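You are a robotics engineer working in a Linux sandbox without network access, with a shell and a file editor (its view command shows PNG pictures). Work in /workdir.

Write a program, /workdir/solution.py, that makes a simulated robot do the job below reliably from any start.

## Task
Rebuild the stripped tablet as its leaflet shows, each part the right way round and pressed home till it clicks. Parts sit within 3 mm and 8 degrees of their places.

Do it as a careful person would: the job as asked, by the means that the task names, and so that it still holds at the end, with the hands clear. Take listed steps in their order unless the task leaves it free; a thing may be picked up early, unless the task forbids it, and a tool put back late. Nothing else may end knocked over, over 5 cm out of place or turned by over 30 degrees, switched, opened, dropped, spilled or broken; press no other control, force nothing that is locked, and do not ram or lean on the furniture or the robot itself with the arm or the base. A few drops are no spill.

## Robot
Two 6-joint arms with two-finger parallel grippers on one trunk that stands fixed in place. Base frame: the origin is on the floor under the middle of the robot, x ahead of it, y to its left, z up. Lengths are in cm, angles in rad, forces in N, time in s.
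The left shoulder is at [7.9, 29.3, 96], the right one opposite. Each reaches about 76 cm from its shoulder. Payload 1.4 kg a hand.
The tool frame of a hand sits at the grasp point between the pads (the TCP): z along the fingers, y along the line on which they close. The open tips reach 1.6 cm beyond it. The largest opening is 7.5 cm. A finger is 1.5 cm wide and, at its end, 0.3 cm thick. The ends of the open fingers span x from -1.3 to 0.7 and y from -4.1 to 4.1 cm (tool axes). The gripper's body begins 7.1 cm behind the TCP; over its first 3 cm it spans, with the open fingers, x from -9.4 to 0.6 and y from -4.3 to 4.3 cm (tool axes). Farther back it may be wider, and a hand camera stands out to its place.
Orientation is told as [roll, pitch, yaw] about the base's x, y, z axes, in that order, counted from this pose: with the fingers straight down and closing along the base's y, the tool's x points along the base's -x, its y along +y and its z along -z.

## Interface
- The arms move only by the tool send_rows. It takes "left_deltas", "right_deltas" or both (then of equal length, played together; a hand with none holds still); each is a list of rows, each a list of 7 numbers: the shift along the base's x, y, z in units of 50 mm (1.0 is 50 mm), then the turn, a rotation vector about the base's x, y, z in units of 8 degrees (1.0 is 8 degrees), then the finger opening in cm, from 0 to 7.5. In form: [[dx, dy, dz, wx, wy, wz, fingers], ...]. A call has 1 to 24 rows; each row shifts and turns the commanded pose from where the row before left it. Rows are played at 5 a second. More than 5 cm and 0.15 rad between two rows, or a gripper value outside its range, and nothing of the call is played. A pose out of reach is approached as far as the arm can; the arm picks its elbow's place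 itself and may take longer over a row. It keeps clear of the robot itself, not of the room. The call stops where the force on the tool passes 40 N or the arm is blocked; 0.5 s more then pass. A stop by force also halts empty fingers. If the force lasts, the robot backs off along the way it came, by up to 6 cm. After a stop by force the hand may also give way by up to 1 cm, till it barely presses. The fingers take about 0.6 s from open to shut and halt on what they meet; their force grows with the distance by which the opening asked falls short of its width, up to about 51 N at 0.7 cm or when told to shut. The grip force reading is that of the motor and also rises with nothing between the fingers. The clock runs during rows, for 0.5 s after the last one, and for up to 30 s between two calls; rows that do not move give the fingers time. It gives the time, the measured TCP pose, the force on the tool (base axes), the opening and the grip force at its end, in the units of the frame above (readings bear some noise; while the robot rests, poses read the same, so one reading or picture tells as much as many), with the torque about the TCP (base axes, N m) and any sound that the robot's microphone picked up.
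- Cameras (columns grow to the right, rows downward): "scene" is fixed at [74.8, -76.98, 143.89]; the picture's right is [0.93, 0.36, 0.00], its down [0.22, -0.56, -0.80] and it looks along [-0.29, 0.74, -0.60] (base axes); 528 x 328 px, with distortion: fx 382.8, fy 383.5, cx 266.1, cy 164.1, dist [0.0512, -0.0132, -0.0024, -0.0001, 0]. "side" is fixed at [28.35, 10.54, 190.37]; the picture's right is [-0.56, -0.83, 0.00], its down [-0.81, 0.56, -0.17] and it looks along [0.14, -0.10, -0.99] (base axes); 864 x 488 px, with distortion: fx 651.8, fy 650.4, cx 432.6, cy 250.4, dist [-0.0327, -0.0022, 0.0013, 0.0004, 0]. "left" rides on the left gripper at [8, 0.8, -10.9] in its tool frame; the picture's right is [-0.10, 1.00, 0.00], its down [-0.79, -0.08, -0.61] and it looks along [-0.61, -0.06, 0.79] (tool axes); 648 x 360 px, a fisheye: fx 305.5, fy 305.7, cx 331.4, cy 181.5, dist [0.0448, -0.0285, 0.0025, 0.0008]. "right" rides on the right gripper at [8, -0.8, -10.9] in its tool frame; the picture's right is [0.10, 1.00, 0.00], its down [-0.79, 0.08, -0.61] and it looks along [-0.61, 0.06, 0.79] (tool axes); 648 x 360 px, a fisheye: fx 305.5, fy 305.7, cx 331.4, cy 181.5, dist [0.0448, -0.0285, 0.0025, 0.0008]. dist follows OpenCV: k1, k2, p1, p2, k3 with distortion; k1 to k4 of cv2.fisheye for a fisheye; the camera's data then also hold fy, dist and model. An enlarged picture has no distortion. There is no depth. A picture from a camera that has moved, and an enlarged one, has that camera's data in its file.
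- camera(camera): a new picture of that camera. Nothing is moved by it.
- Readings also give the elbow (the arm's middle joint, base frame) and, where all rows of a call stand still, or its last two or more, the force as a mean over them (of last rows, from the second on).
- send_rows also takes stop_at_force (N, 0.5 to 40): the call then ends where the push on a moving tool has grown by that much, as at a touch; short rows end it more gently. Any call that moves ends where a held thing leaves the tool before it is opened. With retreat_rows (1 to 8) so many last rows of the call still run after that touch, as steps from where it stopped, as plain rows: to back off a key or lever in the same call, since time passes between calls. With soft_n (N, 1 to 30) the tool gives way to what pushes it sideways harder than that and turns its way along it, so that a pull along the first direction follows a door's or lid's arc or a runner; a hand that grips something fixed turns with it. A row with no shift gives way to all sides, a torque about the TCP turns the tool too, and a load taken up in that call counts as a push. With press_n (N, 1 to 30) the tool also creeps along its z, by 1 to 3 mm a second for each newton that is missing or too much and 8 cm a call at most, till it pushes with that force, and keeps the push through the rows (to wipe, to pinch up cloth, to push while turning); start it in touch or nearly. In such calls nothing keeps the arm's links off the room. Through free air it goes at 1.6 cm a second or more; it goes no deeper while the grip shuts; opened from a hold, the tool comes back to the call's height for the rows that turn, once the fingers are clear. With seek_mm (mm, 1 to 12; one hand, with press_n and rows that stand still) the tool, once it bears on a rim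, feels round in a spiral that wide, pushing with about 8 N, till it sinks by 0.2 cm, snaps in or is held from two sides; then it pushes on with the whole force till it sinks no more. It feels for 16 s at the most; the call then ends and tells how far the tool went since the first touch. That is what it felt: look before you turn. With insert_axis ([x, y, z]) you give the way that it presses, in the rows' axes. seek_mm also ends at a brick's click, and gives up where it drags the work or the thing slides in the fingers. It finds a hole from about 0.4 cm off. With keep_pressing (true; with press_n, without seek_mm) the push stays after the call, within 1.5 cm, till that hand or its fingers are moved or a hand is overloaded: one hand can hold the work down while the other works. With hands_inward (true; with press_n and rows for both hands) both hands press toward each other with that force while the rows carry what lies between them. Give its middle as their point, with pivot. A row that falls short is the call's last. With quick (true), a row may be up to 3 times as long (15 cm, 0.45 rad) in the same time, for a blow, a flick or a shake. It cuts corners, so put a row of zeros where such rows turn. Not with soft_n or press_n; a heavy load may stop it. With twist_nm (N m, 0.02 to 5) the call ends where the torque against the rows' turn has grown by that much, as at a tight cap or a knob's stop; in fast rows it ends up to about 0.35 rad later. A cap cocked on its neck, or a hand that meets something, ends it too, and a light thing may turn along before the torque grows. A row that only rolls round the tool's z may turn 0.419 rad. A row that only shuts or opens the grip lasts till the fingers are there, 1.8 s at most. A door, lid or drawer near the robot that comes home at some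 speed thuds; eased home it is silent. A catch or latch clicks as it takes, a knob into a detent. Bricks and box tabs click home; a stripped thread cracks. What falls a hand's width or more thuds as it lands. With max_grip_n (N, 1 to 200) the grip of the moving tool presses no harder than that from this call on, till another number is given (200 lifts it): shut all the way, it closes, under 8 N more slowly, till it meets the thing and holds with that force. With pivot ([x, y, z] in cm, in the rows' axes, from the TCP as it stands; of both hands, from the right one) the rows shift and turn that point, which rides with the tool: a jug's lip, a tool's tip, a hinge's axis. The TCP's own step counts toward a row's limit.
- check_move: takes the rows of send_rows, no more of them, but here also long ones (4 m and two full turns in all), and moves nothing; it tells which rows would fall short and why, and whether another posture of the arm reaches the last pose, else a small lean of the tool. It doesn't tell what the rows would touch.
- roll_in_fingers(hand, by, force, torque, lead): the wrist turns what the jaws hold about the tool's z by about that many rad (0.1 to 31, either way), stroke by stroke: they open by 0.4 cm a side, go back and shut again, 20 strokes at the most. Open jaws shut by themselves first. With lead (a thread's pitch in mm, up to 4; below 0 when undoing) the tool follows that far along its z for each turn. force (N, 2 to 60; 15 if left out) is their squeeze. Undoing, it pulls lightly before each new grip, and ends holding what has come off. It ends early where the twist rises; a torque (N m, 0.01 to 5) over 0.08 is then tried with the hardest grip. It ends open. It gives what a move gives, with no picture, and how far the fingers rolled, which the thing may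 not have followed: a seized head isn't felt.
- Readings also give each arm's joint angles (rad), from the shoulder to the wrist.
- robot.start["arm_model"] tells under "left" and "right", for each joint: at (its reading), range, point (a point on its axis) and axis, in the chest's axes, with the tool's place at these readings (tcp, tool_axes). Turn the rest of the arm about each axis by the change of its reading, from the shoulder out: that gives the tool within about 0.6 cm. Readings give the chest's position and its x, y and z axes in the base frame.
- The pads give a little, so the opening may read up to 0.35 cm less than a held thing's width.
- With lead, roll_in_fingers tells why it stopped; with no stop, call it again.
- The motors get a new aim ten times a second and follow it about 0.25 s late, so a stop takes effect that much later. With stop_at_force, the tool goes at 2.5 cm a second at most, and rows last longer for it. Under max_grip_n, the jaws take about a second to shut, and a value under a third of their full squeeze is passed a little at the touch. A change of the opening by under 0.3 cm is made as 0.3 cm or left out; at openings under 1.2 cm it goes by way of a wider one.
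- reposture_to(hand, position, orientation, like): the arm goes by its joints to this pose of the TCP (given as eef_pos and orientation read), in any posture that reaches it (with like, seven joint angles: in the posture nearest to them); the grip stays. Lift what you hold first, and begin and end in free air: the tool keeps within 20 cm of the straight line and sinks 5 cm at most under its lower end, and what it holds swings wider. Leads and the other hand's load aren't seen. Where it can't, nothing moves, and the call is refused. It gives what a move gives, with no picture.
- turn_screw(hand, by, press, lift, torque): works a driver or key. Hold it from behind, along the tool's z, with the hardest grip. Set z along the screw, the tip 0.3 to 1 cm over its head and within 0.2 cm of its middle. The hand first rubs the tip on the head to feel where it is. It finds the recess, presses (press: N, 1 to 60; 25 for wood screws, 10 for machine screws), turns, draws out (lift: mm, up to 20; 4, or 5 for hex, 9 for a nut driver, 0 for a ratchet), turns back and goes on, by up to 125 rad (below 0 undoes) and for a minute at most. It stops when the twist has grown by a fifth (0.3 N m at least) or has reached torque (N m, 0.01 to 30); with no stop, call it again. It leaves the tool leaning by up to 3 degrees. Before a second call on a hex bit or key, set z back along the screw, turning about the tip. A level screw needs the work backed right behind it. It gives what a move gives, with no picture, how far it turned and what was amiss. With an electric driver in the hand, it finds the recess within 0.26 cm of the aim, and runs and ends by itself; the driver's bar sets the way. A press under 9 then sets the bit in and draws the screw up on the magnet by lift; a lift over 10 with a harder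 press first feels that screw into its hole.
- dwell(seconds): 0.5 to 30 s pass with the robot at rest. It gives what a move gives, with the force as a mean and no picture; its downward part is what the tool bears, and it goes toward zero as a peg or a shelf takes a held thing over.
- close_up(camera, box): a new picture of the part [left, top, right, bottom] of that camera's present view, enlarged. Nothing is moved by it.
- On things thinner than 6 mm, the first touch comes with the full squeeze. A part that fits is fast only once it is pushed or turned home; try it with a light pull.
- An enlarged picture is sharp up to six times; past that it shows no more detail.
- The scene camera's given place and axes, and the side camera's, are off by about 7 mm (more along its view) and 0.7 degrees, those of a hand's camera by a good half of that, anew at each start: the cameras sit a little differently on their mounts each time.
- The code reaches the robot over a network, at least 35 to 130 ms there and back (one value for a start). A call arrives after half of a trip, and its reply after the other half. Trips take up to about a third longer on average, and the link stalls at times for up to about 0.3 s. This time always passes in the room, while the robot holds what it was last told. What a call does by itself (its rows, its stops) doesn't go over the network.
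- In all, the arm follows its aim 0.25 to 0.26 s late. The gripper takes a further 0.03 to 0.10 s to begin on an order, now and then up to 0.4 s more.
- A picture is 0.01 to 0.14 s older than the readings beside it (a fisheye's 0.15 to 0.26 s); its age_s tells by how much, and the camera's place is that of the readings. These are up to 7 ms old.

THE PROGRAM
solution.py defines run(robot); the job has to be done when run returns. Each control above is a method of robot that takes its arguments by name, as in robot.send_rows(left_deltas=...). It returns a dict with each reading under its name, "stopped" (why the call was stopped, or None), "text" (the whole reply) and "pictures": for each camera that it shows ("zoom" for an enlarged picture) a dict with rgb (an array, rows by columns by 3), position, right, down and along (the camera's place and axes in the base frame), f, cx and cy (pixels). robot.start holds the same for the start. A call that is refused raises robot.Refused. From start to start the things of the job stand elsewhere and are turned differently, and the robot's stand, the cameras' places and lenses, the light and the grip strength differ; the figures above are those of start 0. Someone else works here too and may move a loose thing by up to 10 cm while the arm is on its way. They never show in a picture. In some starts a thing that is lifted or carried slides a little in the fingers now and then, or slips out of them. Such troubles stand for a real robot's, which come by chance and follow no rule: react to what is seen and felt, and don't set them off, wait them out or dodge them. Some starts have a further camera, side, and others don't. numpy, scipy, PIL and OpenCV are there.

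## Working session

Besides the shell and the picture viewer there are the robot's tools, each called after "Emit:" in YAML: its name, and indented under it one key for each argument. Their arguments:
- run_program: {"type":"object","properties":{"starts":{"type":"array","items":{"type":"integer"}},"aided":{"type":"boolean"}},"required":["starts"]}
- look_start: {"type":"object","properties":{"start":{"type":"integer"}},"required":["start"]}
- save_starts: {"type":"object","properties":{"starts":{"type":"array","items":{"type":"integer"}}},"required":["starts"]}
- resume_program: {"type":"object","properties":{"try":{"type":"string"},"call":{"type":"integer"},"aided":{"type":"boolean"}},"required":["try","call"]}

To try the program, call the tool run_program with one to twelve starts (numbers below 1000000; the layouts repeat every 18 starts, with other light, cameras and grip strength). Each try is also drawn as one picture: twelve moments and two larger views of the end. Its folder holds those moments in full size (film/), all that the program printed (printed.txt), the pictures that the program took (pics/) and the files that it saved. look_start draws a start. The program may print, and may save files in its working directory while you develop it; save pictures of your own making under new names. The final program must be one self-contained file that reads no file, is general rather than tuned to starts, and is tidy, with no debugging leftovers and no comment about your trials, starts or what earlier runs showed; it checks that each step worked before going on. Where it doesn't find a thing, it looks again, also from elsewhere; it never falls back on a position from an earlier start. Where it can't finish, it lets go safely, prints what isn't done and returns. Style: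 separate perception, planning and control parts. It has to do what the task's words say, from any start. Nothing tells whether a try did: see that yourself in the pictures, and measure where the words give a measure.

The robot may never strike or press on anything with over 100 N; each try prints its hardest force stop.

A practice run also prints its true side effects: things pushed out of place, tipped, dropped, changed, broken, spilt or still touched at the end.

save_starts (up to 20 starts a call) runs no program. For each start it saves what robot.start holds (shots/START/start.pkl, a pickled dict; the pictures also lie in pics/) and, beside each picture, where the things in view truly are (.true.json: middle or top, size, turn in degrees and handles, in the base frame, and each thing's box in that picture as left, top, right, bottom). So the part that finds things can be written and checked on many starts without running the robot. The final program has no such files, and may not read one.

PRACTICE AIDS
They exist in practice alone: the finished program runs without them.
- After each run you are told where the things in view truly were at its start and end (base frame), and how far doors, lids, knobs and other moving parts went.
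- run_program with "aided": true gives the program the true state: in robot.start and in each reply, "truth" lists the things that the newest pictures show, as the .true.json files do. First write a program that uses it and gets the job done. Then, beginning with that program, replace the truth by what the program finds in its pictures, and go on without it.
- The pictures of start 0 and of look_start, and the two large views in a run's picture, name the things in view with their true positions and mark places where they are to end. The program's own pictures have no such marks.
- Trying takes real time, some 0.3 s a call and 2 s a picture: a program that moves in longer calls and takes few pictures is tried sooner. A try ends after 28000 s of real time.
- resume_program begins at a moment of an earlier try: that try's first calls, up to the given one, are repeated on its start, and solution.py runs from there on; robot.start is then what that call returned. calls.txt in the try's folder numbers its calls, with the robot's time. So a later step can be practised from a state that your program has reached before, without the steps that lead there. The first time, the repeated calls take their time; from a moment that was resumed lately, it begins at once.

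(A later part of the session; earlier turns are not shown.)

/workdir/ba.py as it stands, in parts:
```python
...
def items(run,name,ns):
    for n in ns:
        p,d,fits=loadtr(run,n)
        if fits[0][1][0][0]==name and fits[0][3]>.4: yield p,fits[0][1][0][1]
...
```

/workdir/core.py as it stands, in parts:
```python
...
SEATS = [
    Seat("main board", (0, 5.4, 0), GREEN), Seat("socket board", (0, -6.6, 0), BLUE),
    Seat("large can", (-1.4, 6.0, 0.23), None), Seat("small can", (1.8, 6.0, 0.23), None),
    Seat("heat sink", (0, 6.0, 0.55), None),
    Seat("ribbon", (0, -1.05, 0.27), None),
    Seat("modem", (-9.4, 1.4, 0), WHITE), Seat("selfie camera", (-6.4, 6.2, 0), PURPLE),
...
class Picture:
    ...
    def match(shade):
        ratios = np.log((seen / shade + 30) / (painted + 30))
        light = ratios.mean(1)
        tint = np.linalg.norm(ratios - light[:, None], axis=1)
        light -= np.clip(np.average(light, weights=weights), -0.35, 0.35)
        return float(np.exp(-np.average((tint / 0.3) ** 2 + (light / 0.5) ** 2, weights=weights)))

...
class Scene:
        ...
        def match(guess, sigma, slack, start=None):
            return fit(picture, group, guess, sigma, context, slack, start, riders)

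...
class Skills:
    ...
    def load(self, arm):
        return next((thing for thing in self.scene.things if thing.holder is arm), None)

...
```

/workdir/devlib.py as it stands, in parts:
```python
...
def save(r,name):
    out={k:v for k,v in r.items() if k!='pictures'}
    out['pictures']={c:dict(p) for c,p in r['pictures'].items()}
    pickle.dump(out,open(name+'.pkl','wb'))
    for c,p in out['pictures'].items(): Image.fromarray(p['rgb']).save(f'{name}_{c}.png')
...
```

View /workdir/v/end.png

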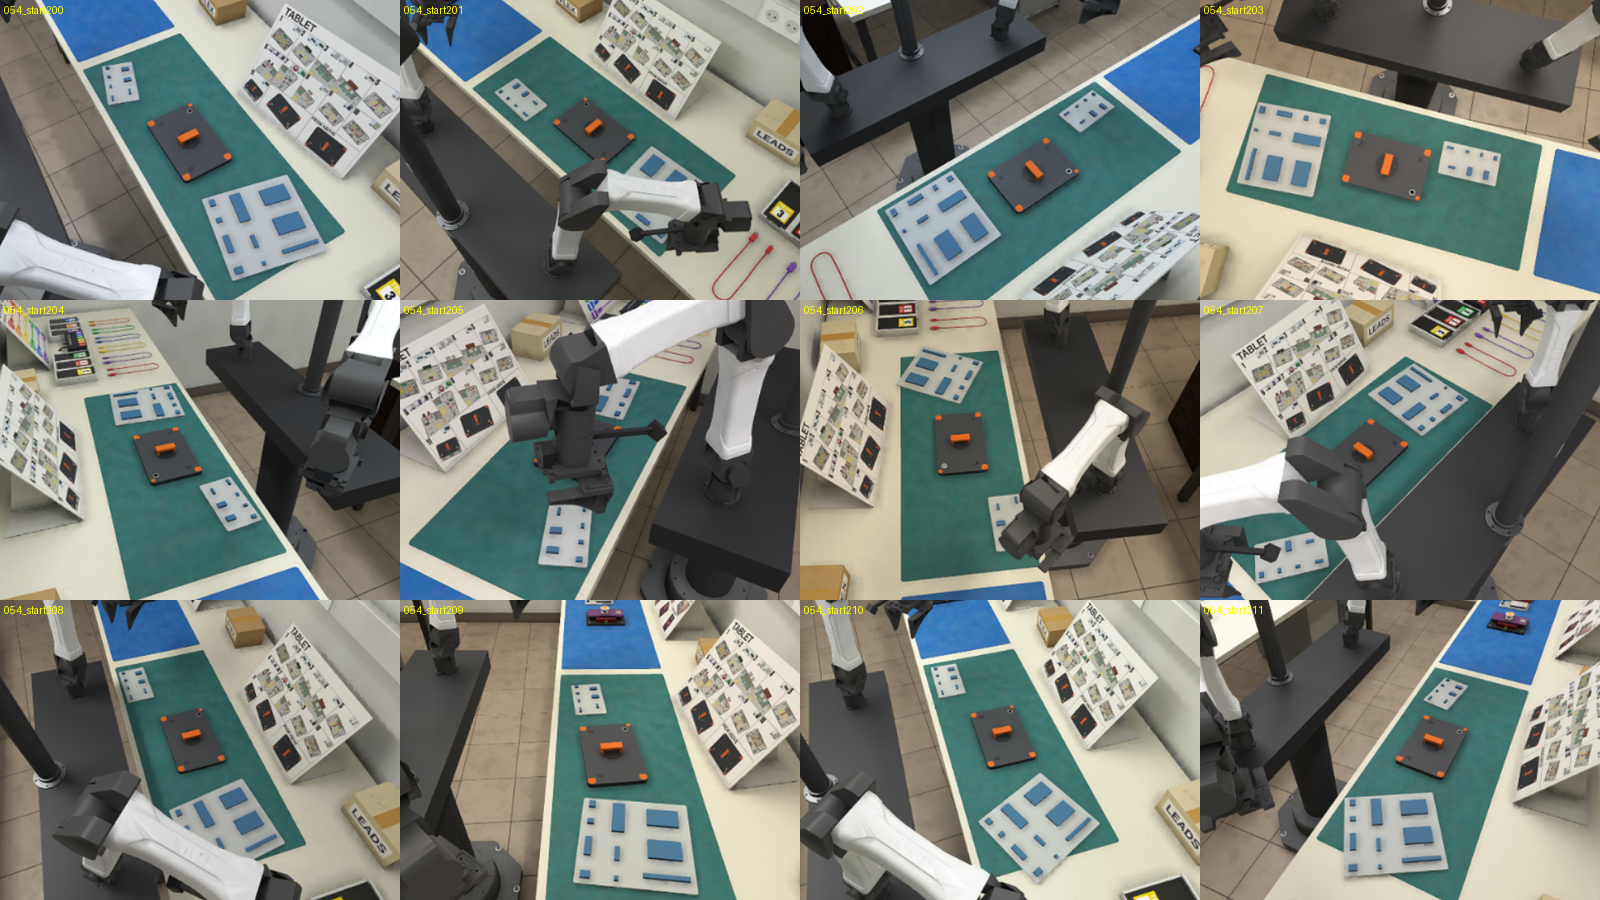

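```bash
cd /workdir; cat > chk054.py <<'EOF'
import numpy as np
from core import SEATS
K=['main board','socket board','large can','small can','heat sink','ribbon','rear camera','selfie camera','modem','headphone socket','motor','antenna','antenna','speaker','speaker','battery']
D={
200:"62.5 -1.7 -90 50.5 -1.8 -90 63.1 -0.3 -90 63.1 -3.5 -90 63.1 -1.7 -90 56.0 -1.7 -90 62.6 7.5 -89 63.3 4.7 -90 58.4 7.7 -90 57.4 -12.3 -90 56.2 -10.1 -91 60.8 -11.3 -89 63.8 -9.1 -90 52.2 -11.0 -89 52.0 7.4 -90 55.9 -5.7 -90",
201:"53.6 -2.1 -90 41.6 -2.1 -90 54.2 -0.7 -90 54.2 -3.9 -91 54.2 -2.1 -91 47.0 -2.1 -90 53.8 7.1 -90 54.4 4.3 -91 49.6 7.3 -90 48.4 -12.7 -89 47.2 -10.5 -91 51.8 -11.7 -90 54.8 -9.5 -91 43.2 -11.3 -90 43.2 7.1 -90 47.0 -6.1 -90",
202:"58.1 8.1 -90 46.1 8.2 -90 58.7 9.5 -90 58.7 6.3 -89 58.7 8.1 -90 51.5 8.3 -92 58.3 17.3 -90 58.9 14.5 -91 54.1 17.6 -91 52.8 -2.4 -91 51.6 -0.2 -90 56.2 -1.5 -90 59.2 0.7 -90 47.6 -1.0 -91 47.7 17.4 -90 51.5 12.2 -90",
203:"49.4 -2.1 -90 37.4 -2.1 -90 50.0 -0.7 -91 50.0 -3.9 -90 50.0 -2.1 -90 42.9 -2.1 -90 49.6 7.1 -90 50.2 4.3 -90 45.4 7.3 -90 44.2 -12.7 -91 43.0 -10.5 -90 47.6 -11.7 -91 50.6 -9.5 -90 39.0 -11.3 -90 39.0 7.1 -90 42.8 -6.1 -90",
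204:"53.3 3.4 -89 41.3 3.2 -89 53.9 4.8 -89 54.0 1.6 -89 53.9 3.4 -89 46.8 3.3 -89 53.4 12.6 -90 54.1 9.8 -89 49.2 12.7 -89 48.3 -7.3 -90 47.0 -5.1 -89 51.7 -6.3 -88 54.6 -4.0 -89 43.0 -6.0 -90 42.8 12.4 -89 46.7 7.3 -89",
205:"49.5 17.8 -90 37.5 17.8 -90 50.1 19.2 -90 50.1 16.0 -90 50.1 17.8 -90 43.0 17.8 -90 49.8 27.0 -88 50.4 24.2 -91 45.6 27.2 -90 44.3 7.2 -91 43.1 9.4 -90 50.7 10.4 -91 47.7 8.2 -90 39.1 8.6 -90 39.2 27.0 -90 43.0 21.8 -90",
206:"49.2 2.7 -91 37.2 2.8 -91 49.9 4.1 -90 49.8 0.9 -91 49.8 2.7 -90 42.7 2.8 -91 49.5 11.9 -90 50.1 9.1 -90 45.3 12.2 -90 44.0 -7.8 -89 42.8 -5.6 -90 47.4 -6.8 -91 50.4 -4.7 -91 38.8 -6.4 -91 38.9 12.0 -90 42.7 6.8 -90",
207:"43.9 2.9 -90 31.9 2.8 -90 44.5 4.3 -90 44.6 1.1 -90 44.5 2.9 -90 37.4 2.8 -90 44.1 12.1 -90 44.7 9.3 -90 39.9 12.2 -90 38.8 -7.8 -89 37.6 -5.6 -89 42.2 -6.7 -89 45.2 -4.5 -91 33.6 -6.4 -90 33.5 12.0 -90 37.3 6.8 -90",
208:"44.4 7.8 -90 32.4 7.9 -90 45.0 9.2 -90 45.0 6.0 -90 45.0 7.8 -90 37.8 7.9 -90 44.6 17.0 -90 45.2 14.2 -90 40.4 17.3 -90 39.1 -2.7 -91 37.9 -0.5 -91 42.5 -1.8 -91 45.5 0.4 -91 33.9 -1.3 -90 34.0 17.1 -90 37.8 11.9 -90",
209:"61.7 3.7 -85 49.7 2.5 -85 62.1 5.1 -84 62.4 1.9 -86 62.3 3.7 -85 55.1 3.0 -84 61.0 12.8 -84 61.9 10.1 -84 56.8 12.6 -84 57.5 -7.4 -85 56.1 -5.3 -85 63.6 -3.6 -85 60.8 -6.1 -84 52.2 -6.5 -84 50.4 11.8 -84 55.5 -1.0 -84",
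210:"54.6 13.0 -91 42.6 13.2 -89 55.2 14.4 -90 55.2 11.2 -91 55.2 13.0 -91 48.0 13.1 -90 54.9 22.2 -89 55.5 19.4 -91 50.7 22.5 -90 49.3 2.5 -91 48.1 4.7 -91 52.7 3.5 -89 55.7 5.6 -91 44.1 4.0 -91 44.3 22.4 -91 48.0 17.1 -91",
211:"56.4 3.3 -91 44.4 3.6 -91 57.0 4.7 -91 56.9 1.5 -91 57.0 3.3 -92 49.8 3.4 -92 56.8 12.5 -91 57.3 9.7 -90 52.6 12.8 -91 51.0 -7.2 -92 49.8 -5.0 -91 54.4 -6.3 -91 57.4 -4.1 -92 45.8 -5.7 -91 46.2 12.7 -91 49.7 -0.6 -91"}
for n,s in D.items():
    a=np.array(s.split(),float).reshape(-1,3); p=a[:,0]+1j*a[:,1]
    r=np.exp(1j*np.radians(np.median(a[:,2]))); t=p[0]-r*5.4j
    for _ in range(3):
        q=np.array([min((complex(*S.at[:2]) for S in SEATS if S.kind==k),key=lambda c:abs(r*c+t-x)) for k,x in zip(K,p)])
        r=((p-p.mean())*np.conj(q-q.mean())).sum(); r/=abs(r); t=p.mean()-r*q.mean()
    e=abs(r*q+t-p); y=abs(a[:,2]-np.degrees(np.angle(r)))
    print(n,'worst %.1f mm (%s), worst turn %.1f deg, distinct seats %d'%(10*e.max(),K[e.argmax()],y.max(),len(set(zip(K,q)))))
EOF
python chk054.py
cat > lastv.py <<'EOF'
import sys,glob,json
from PIL import Image,ImageDraw
R=sorted(glob.glob('runs/%s_*'%sys.argv[1]),key=lambda r:int(r.split('start')[1]))
W=Image.new('RGB',(4*480,((len(R)+3)//4)*350))
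for i,r in enumerate(R):
    P=sorted(glob.glob(r+'/pics/*_zoom.png'),key=lambda f:int(f.split('/')[-1].split('_')[0]))
    high=[f for f in P[-40:] if json.load(open(f[:-4]+'.json'))['position'][2]>95]
    f=(high or P)[-1]; im=Image.open(f).convert('RGB').resize((480,350),Image.LANCZOS)
    ImageDraw.Draw(im).text((4,4),r[5:]+' '+f.split('/')[-1],fill='yellow'); W.paste(im,(i%4*480,i//4*350))
W.save('v/last.png')
EOF
python lastv.py 054
```

```text
200 worst 0.7 mm (ribbon), worst turn 1.5 deg, distinct seats 16
201 worst 1.4 mm (ribbon), worst turn 1.0 deg, distinct seats 16
202 worst 1.7 mm (ribbon), worst turn 1.6 deg, distinct seats 16
203 worst 0.5 mm (ribbon), worst turn 1.0 deg, distinct seats 16
204 worst 0.7 mm (ribbon), worst turn 1.2 deg, distinct seats 16
205 worst 0.8 mm (ribbon), worst turn 2.2 deg, distinct seats 16
206 worst 0.9 mm (ribbon), worst turn 1.4 deg, distinct seats 16
207 worst 0.9 mm (ribbon), worst turn 1.4 deg, distinct seats 16
208 worst 1.2 mm (ribbon), worst turn 0.6 deg, distinct seats 16
209 worst 1.4 mm (ribbon), worst turn 1.5 deg, distinct seats 16
210 worst 1.4 mm (ribbon), worst turn 1.7 deg, distinct seats 16
211 worst 1.3 mm (ribbon), worst turn 1.2 deg, distinct seats 16
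```

View /workdir/v/last.png

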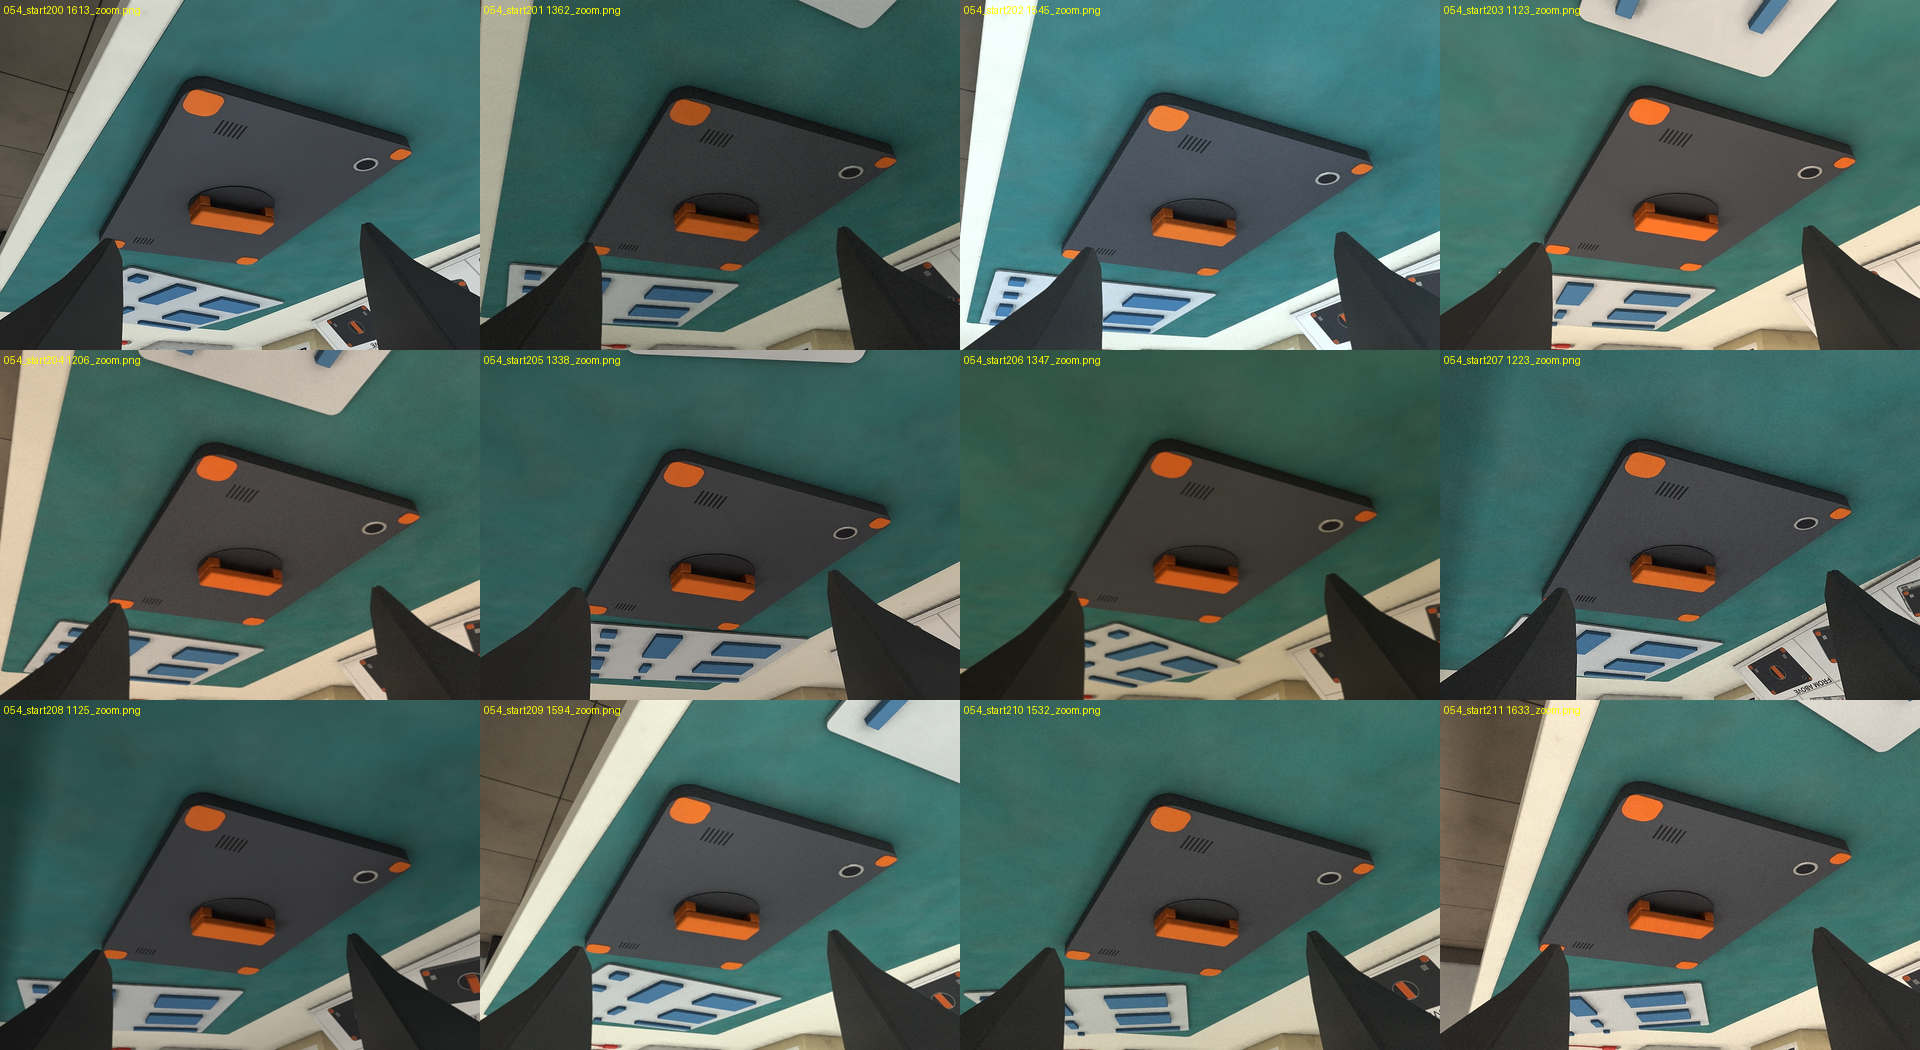

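```bash
cd /workdir; cat > batv.py <<'EOF'
import sys,glob,json,numpy as np,cv2
from PIL import Image,ImageDraw
R=sorted(glob.glob('runs/%s_*'%sys.argv[1]),key=lambda r:int(r.split('start')[1]))
W=Image.new('RGB',(4*480,((len(R)+3)//4)*350))
for i,r in enumerate(R):
    P=sorted(glob.glob(r+'/pics/*_zoom.png'),key=lambda f:int(f.split('/')[-1].split('_')[0]))
    J=[json.load(open(f[:-4]+'.json')) for f in P]
    for f,j in zip(P[::-1],J[::-1]):
        if j['position'][2]>95: continue
        h=cv2.cvtColor(cv2.imread(f),cv2.COLOR_BGR2HSV)
        y=((h[...,0]>20)&(h[...,0]<36)&(h[...,1]>120)&(h[...,2]>110)).mean(); o=((h[...,0]>5)&(h[...,0]<17)&(h[...,1]>160)&(h[...,2]>120)).mean()
        g=((h[...,1]<60)&(h[...,2]>130)).mean()
        if y>0.004 and g>0.3 and o<0.06: break
    im=Image.open(f).convert('RGB').resize((480,350),Image.LANCZOS)
    ImageDraw.Draw(im).text((4,4),r[5:]+' '+f.split('/')[-1],fill='red'); W.paste(im,(i%4*480,i//4*350))
    print(r[5:],'high views:',[ (int(f.split('/')[-1].split('_')[0])) for f,j in zip(P,J) if 93<j['position'][2]<125 and int(f.split('/')[-1].split('_')[0])>70])
W.save('v/bat.png')
EOF
python batv.py 054
```

```text
054_start200 high views: [73, 77, 169, 235, 1564, 1566, 1569, 1572, 1574, 1577, 1580, 1582, 1584, 1587, 1591, 1612, 1613]
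054_start201 high views: [72, 76, 127, 130, 1323, 1325, 1327, 1330, 1333, 1337, 1361, 1362]
054_start202 high views: [75, 81, 499, 502, 610, 611, 1508, 1510, 1512, 1514, 1516, 1519, 1523, 1544, 1545, 1548, 1596]
054_start203 high views: [71, 74, 78, 1085, 1087, 1089, 1091, 1094, 1098, 1122, 1123]
054_start204 high views: [77, 83, 1153, 1155, 1158, 1161, 1163, 1166, 1168, 1171, 1173, 1175, 1178, 1182, 1205, 1206]
054_start205 high views: [82, 1302, 1304, 1306, 1308, 1311, 1316, 1337, 1338]
054_start206 high views: [73, 146, 150, 1179, 1182, 1211, 1214, 1299, 1301, 1305, 1309, 1311, 1313, 1315, 1317, 1320, 1324, 1346, 1347]
054_start207 high views: [73, 76, 1186, 1188, 1190, 1192, 1195, 1199, 1222, 1223]
054_start208 high views: [76, 82, 1083, 1085, 1089, 1091, 1093, 1095, 1098, 1102, 1124, 1125]
054_start209 high views: [1556, 1558, 1560, 1562, 1564, 1566, 1569, 1573, 1593, 1594]
054_start210 high views: [77, 462, 465, 484, 495, 498, 588, 599, 602, 1494, 1496, 1499, 1501, 1504, 1507, 1511, 1531, 1532]
054_start211 high views: [77, 122, 125, 1248, 1251, 1257, 1260, 1301, 1304, 1330, 1333, 1336, 1342, 1345, 1349, 1352, 1355, 1364, 1367, 1370, 1373, 1376, 1379, 1382, 1386, 1410, 1413, 1416, 1419, 1422, 1428, 1431, 1434, 1440, 1447, 1450, 1453, 1456, 1459, 1465, 1471, 1479, 1485, 1492, 1498, 1504, 1507, 1510, 1516, 1519, 1522, 1530, 1574, 1596, 1598, 1600, 1602, 1605, 1609, 1632, 1633]
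```

View /workdir/v/bat.png

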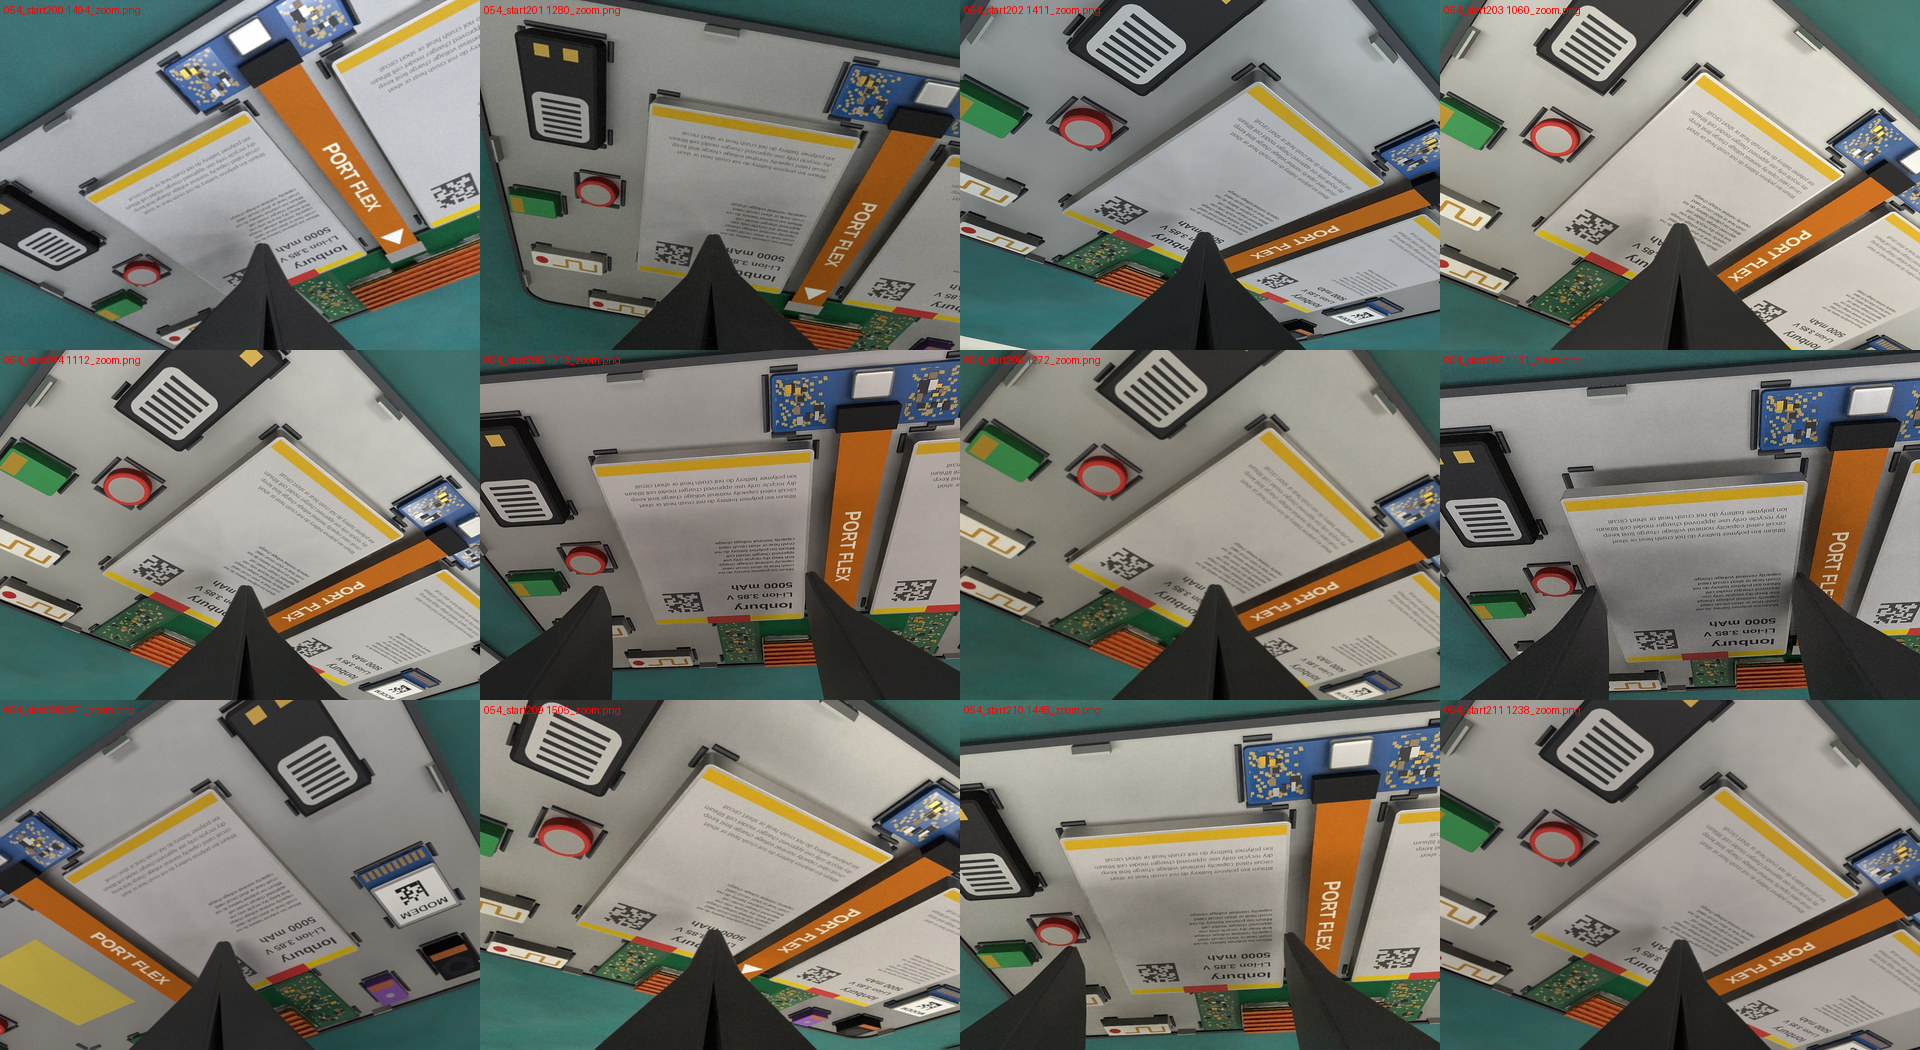

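```bash
cd /workdir; cat > pv.py <<'EOF'
"""pv.py RUN start:n[+k] ... : the zoom picture nearest number n (k pictures on) -> v/p.png"""
import sys,glob,re
from PIL import Image,ImageDraw
A=sys.argv[2:]; W=Image.new('RGB',(5*380,((len(A)+4)//5)*270))
for i,a in enumerate(A):
    s,n,k=re.match(r'(\d+):(\d+)([+-]\d+)?',a).groups(); num=lambda f:int(f.split('/')[-1].split('_')[0])
    P=sorted(glob.glob('runs/%s_start%s/pics/*_zoom.png'%(sys.argv[1],s)),key=num)
    f=P[min(range(len(P)),key=lambda j:abs(num(P[j])-int(n)))+int(k or 0)]
    im=Image.open(f).convert('RGB').resize((380,270),Image.LANCZOS); d=ImageDraw.Draw(im); d.rectangle((0,0,70,14),fill='black'); d.text((2,2),'%s:%d'%(s,num(f)),fill='yellow'); W.paste(im,(i%5*380,i//5*270))
W.save('v/p.png')
EOF
python pv.py 054 207:1150 207:1156 208:1047 208:1055 208:1083  211:1248-1 211:1248 211:1251 211:1257 211:1260 211:1260+1 211:1301-3 211:1301-1 211:1301 211:1304 211:1304+1 211:1330-1 211:1330 211:1333 211:1336 211:1386 211:1386+1 211:1522 211:1530 211:1574
```

```text
(no output)
```

View /workdir/v/p.png

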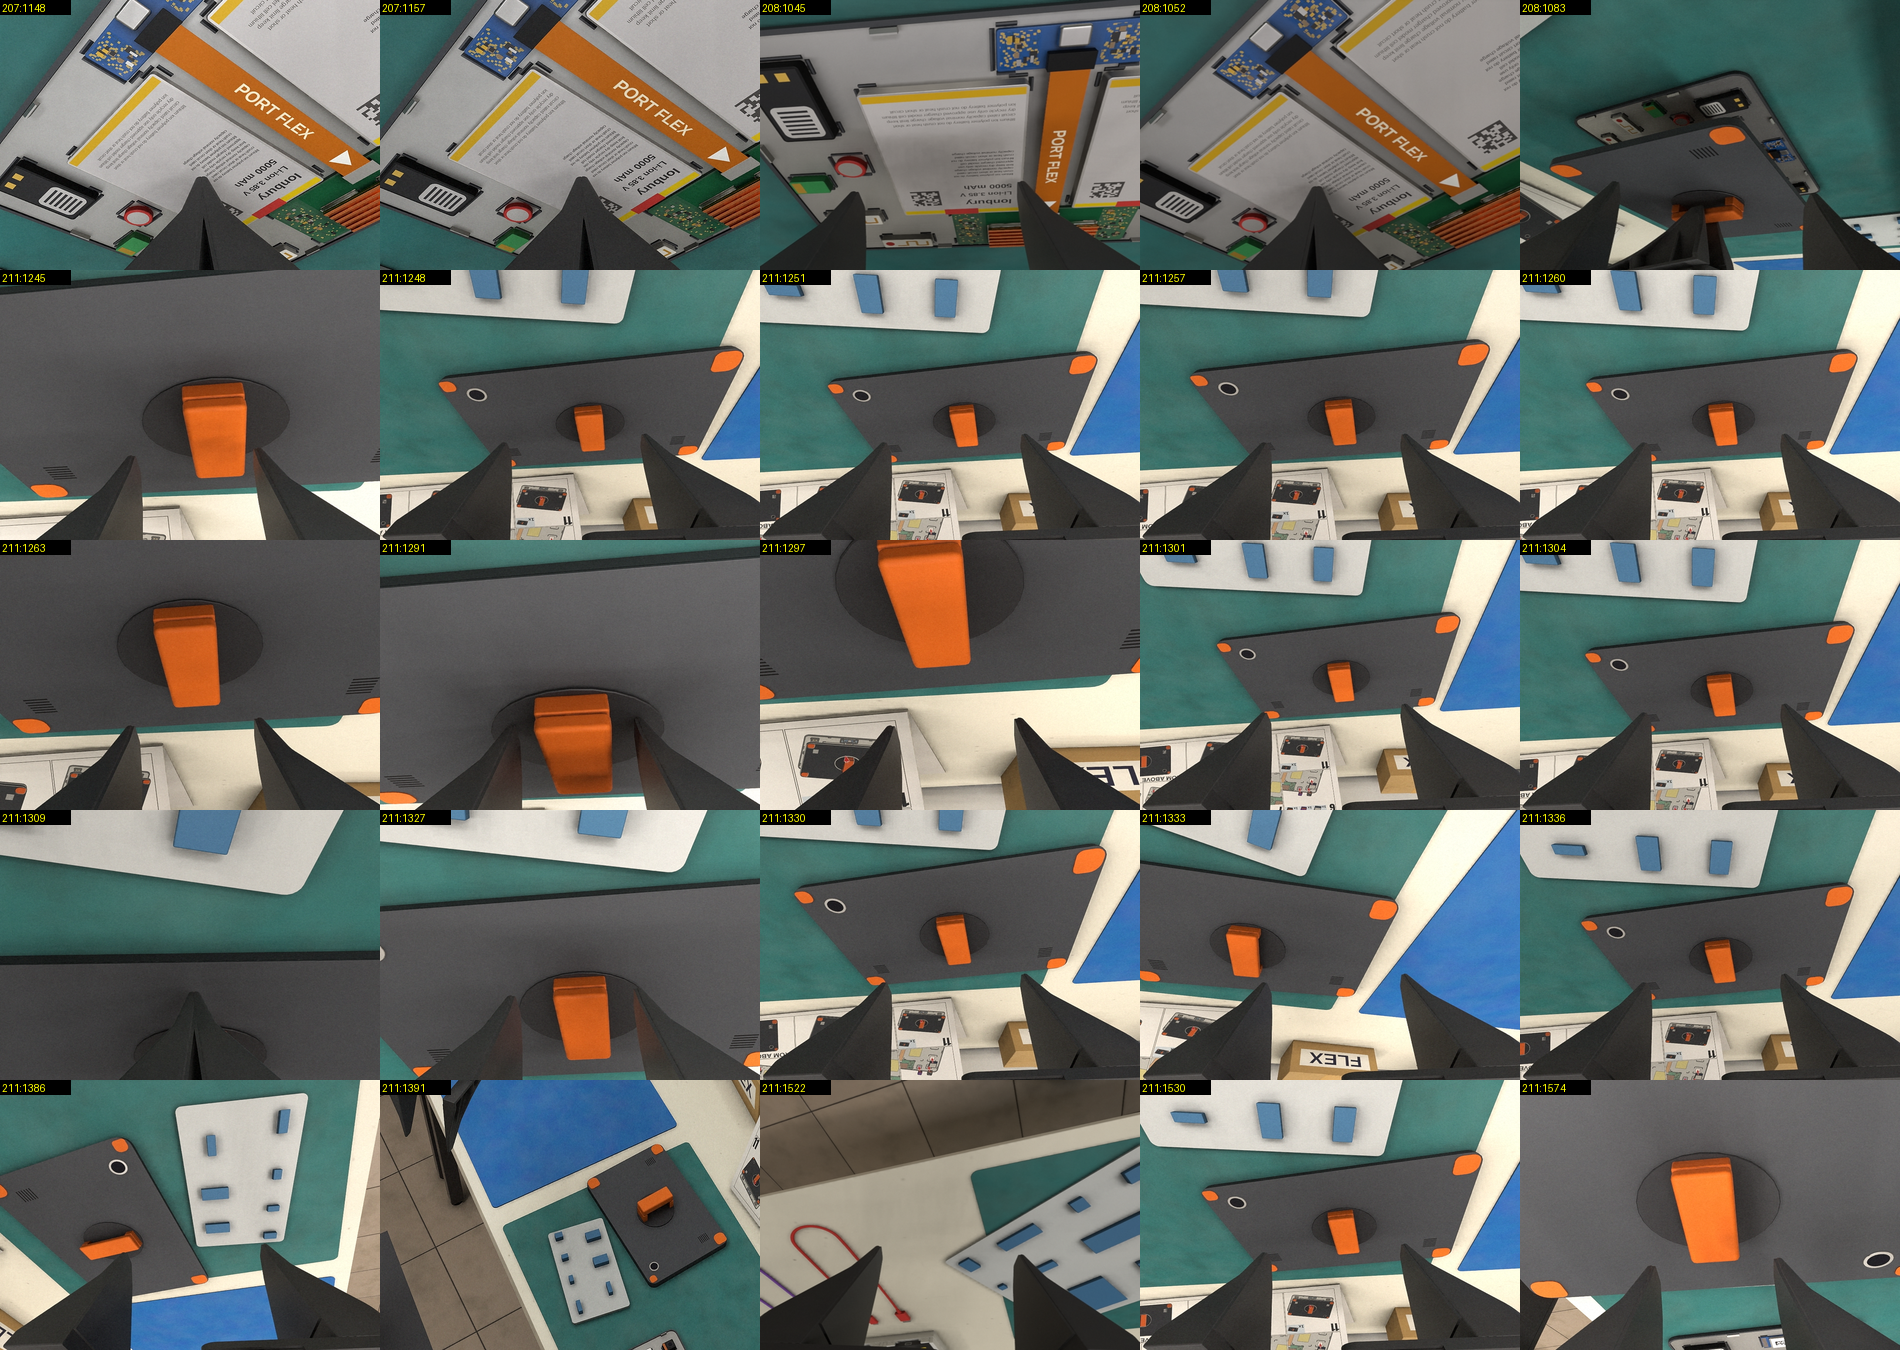

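```bash
cd /workdir; cmp solution.py final_054.py && echo same; wc -l solution.py; cat pv.py; ls; ls -d */ | head -50
```

```text
same
2814 solution.py
"""pv.py RUN start:n[+k] ... : the zoom picture nearest number n (k pictures on) -> v/p.png"""
import sys,glob,re
from PIL import Image,ImageDraw
A=sys.argv[2:]; W=Image.new('RGB',(5*380,((len(A)+4)//5)*270))
for i,a in enumerate(A):
    s,n,k=re.match(r'(\d+):(\d+)([+-]\d+)?',a).groups(); num=lambda f:int(f.split('/')[-1].split('_')[0])
    P=sorted(glob.glob('runs/%s_start%s/pics/*_zoom.png'%(sys.argv[1],s)),key=num)
    f=P[min(range(len(P)),key=lambda j:abs(num(P[j])-int(n)))+int(k or 0)]
    im=Image.open(f).convert('RGB').resize((380,270),Image.LANCZOS); d=ImageDraw.Draw(im); d.rectangle((0,0,70,14),fill='black'); d.text((2,2),'%s:%d'%(s,num(f)),fill='yellow'); W.paste(im,(i%5*380,i//5*270))
W.save('v/p.png')
__pycache__
a.out
alltrue.txt
am.py
an1.py
an10.py
an11.py
an2.py
an3.py
an4.py
an5.py
an6.py
an7.py
an8.py
an9.py
b.out
ba.py
batv.py
build.py
cal1.py
cal2.py
chk054.py
common.py
core.py
core_old.py
dev.py
devlib.py
e1.py
e10.py
e11.py
e12.py
e13.py
e14.py
e15.py
e16.py
e17.py
e18.py
e19.py
e2.py
e20.py
e21.py
e22.py
e23.py
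e24.py
e25.py
e26.py
e27.py
e28.py
e29.py
e3.py
e30.py
e31.py
e32.py
e33.py
e34.py
e35.py
e36.py
e37.py
e38.py
e38b.py
e38c.py
e38d.py
e38e.py
e39.py
e4.py
e40.py
e41.py
e42.py
e43.py
e44.py
e45.py
e46.py
e47.py
e48.py
e49.py
e5.py
e6.py
e7.py
e8.py
e9.py
ed.py
endv.py
exp_near.py
exp_pick1.py
final_028.py
final_051.py
final_054.py
fz.out
geo.py
hb.out
hb.pkl
hb.py
hb2.py
hb3.py
hb4.py
hk_95.py
hk_cover.py
hk_drop.py
hk_kick.py
hk_motor.py
hk_opts.py
hk_rib.py
lastv.py
layouts.pkl
lg.py
mont.py
pics
plt.py
pv.py
runs
shots
show.py
sm.py
solution.py
src
src_020
src_022
src_026
src_027
src_029
src_031
src_034
src_036
src_038
src_042
src_050
src_051
src_054
src_e46
start0
sx.py
t1.py
t10.py
t11.py
t12.py
t13.py
t14.py
t15.py
t16.py
t17.py
t18.py
t19.py
t2.py
t20.py
t21.py
t22.py
t23.py
t24.py
t25.py
t26.py
t27.py
t28.py
t3.py
t30.py
t31.py
t32.py
t33.py
t34.py
t35.py
t36.py
t37.py
t38.py
t39.py
t4.py
t40.py
t41.py
t42.py
t43.py
t44.py
t45.py
t46.pkl
t46.py
t47.py
t48.py
t49.py
t5.py
t50.py
t51.py
t52.py
t53.py
t54.py
t55.py
t56.py
t57.py
t58.py
t59.py
t6.py
t60.py
t61.py
t62.py
t63.py
t64.py
t65.py
t66.py
t67.py
t68.pkl
t68.py
t69.py
t7.py
t70.py
t71.py
t72.py
t73.py
t74.py
t74_0.pkl
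t74_1.pkl
t75.py
t76.py
t77.py
t78.py
t8.py
t9.py
tidy.py
v
vt.py
xlib.py
__pycache__/
pics/
runs/
shots/
src/
src_020/
src_022/
src_026/
src_027/
src_029/
src_031/
src_034/
src_036/
src_038/
src_042/
src_050/
src_051/
src_054/
src_e46/
start0/
v/
```

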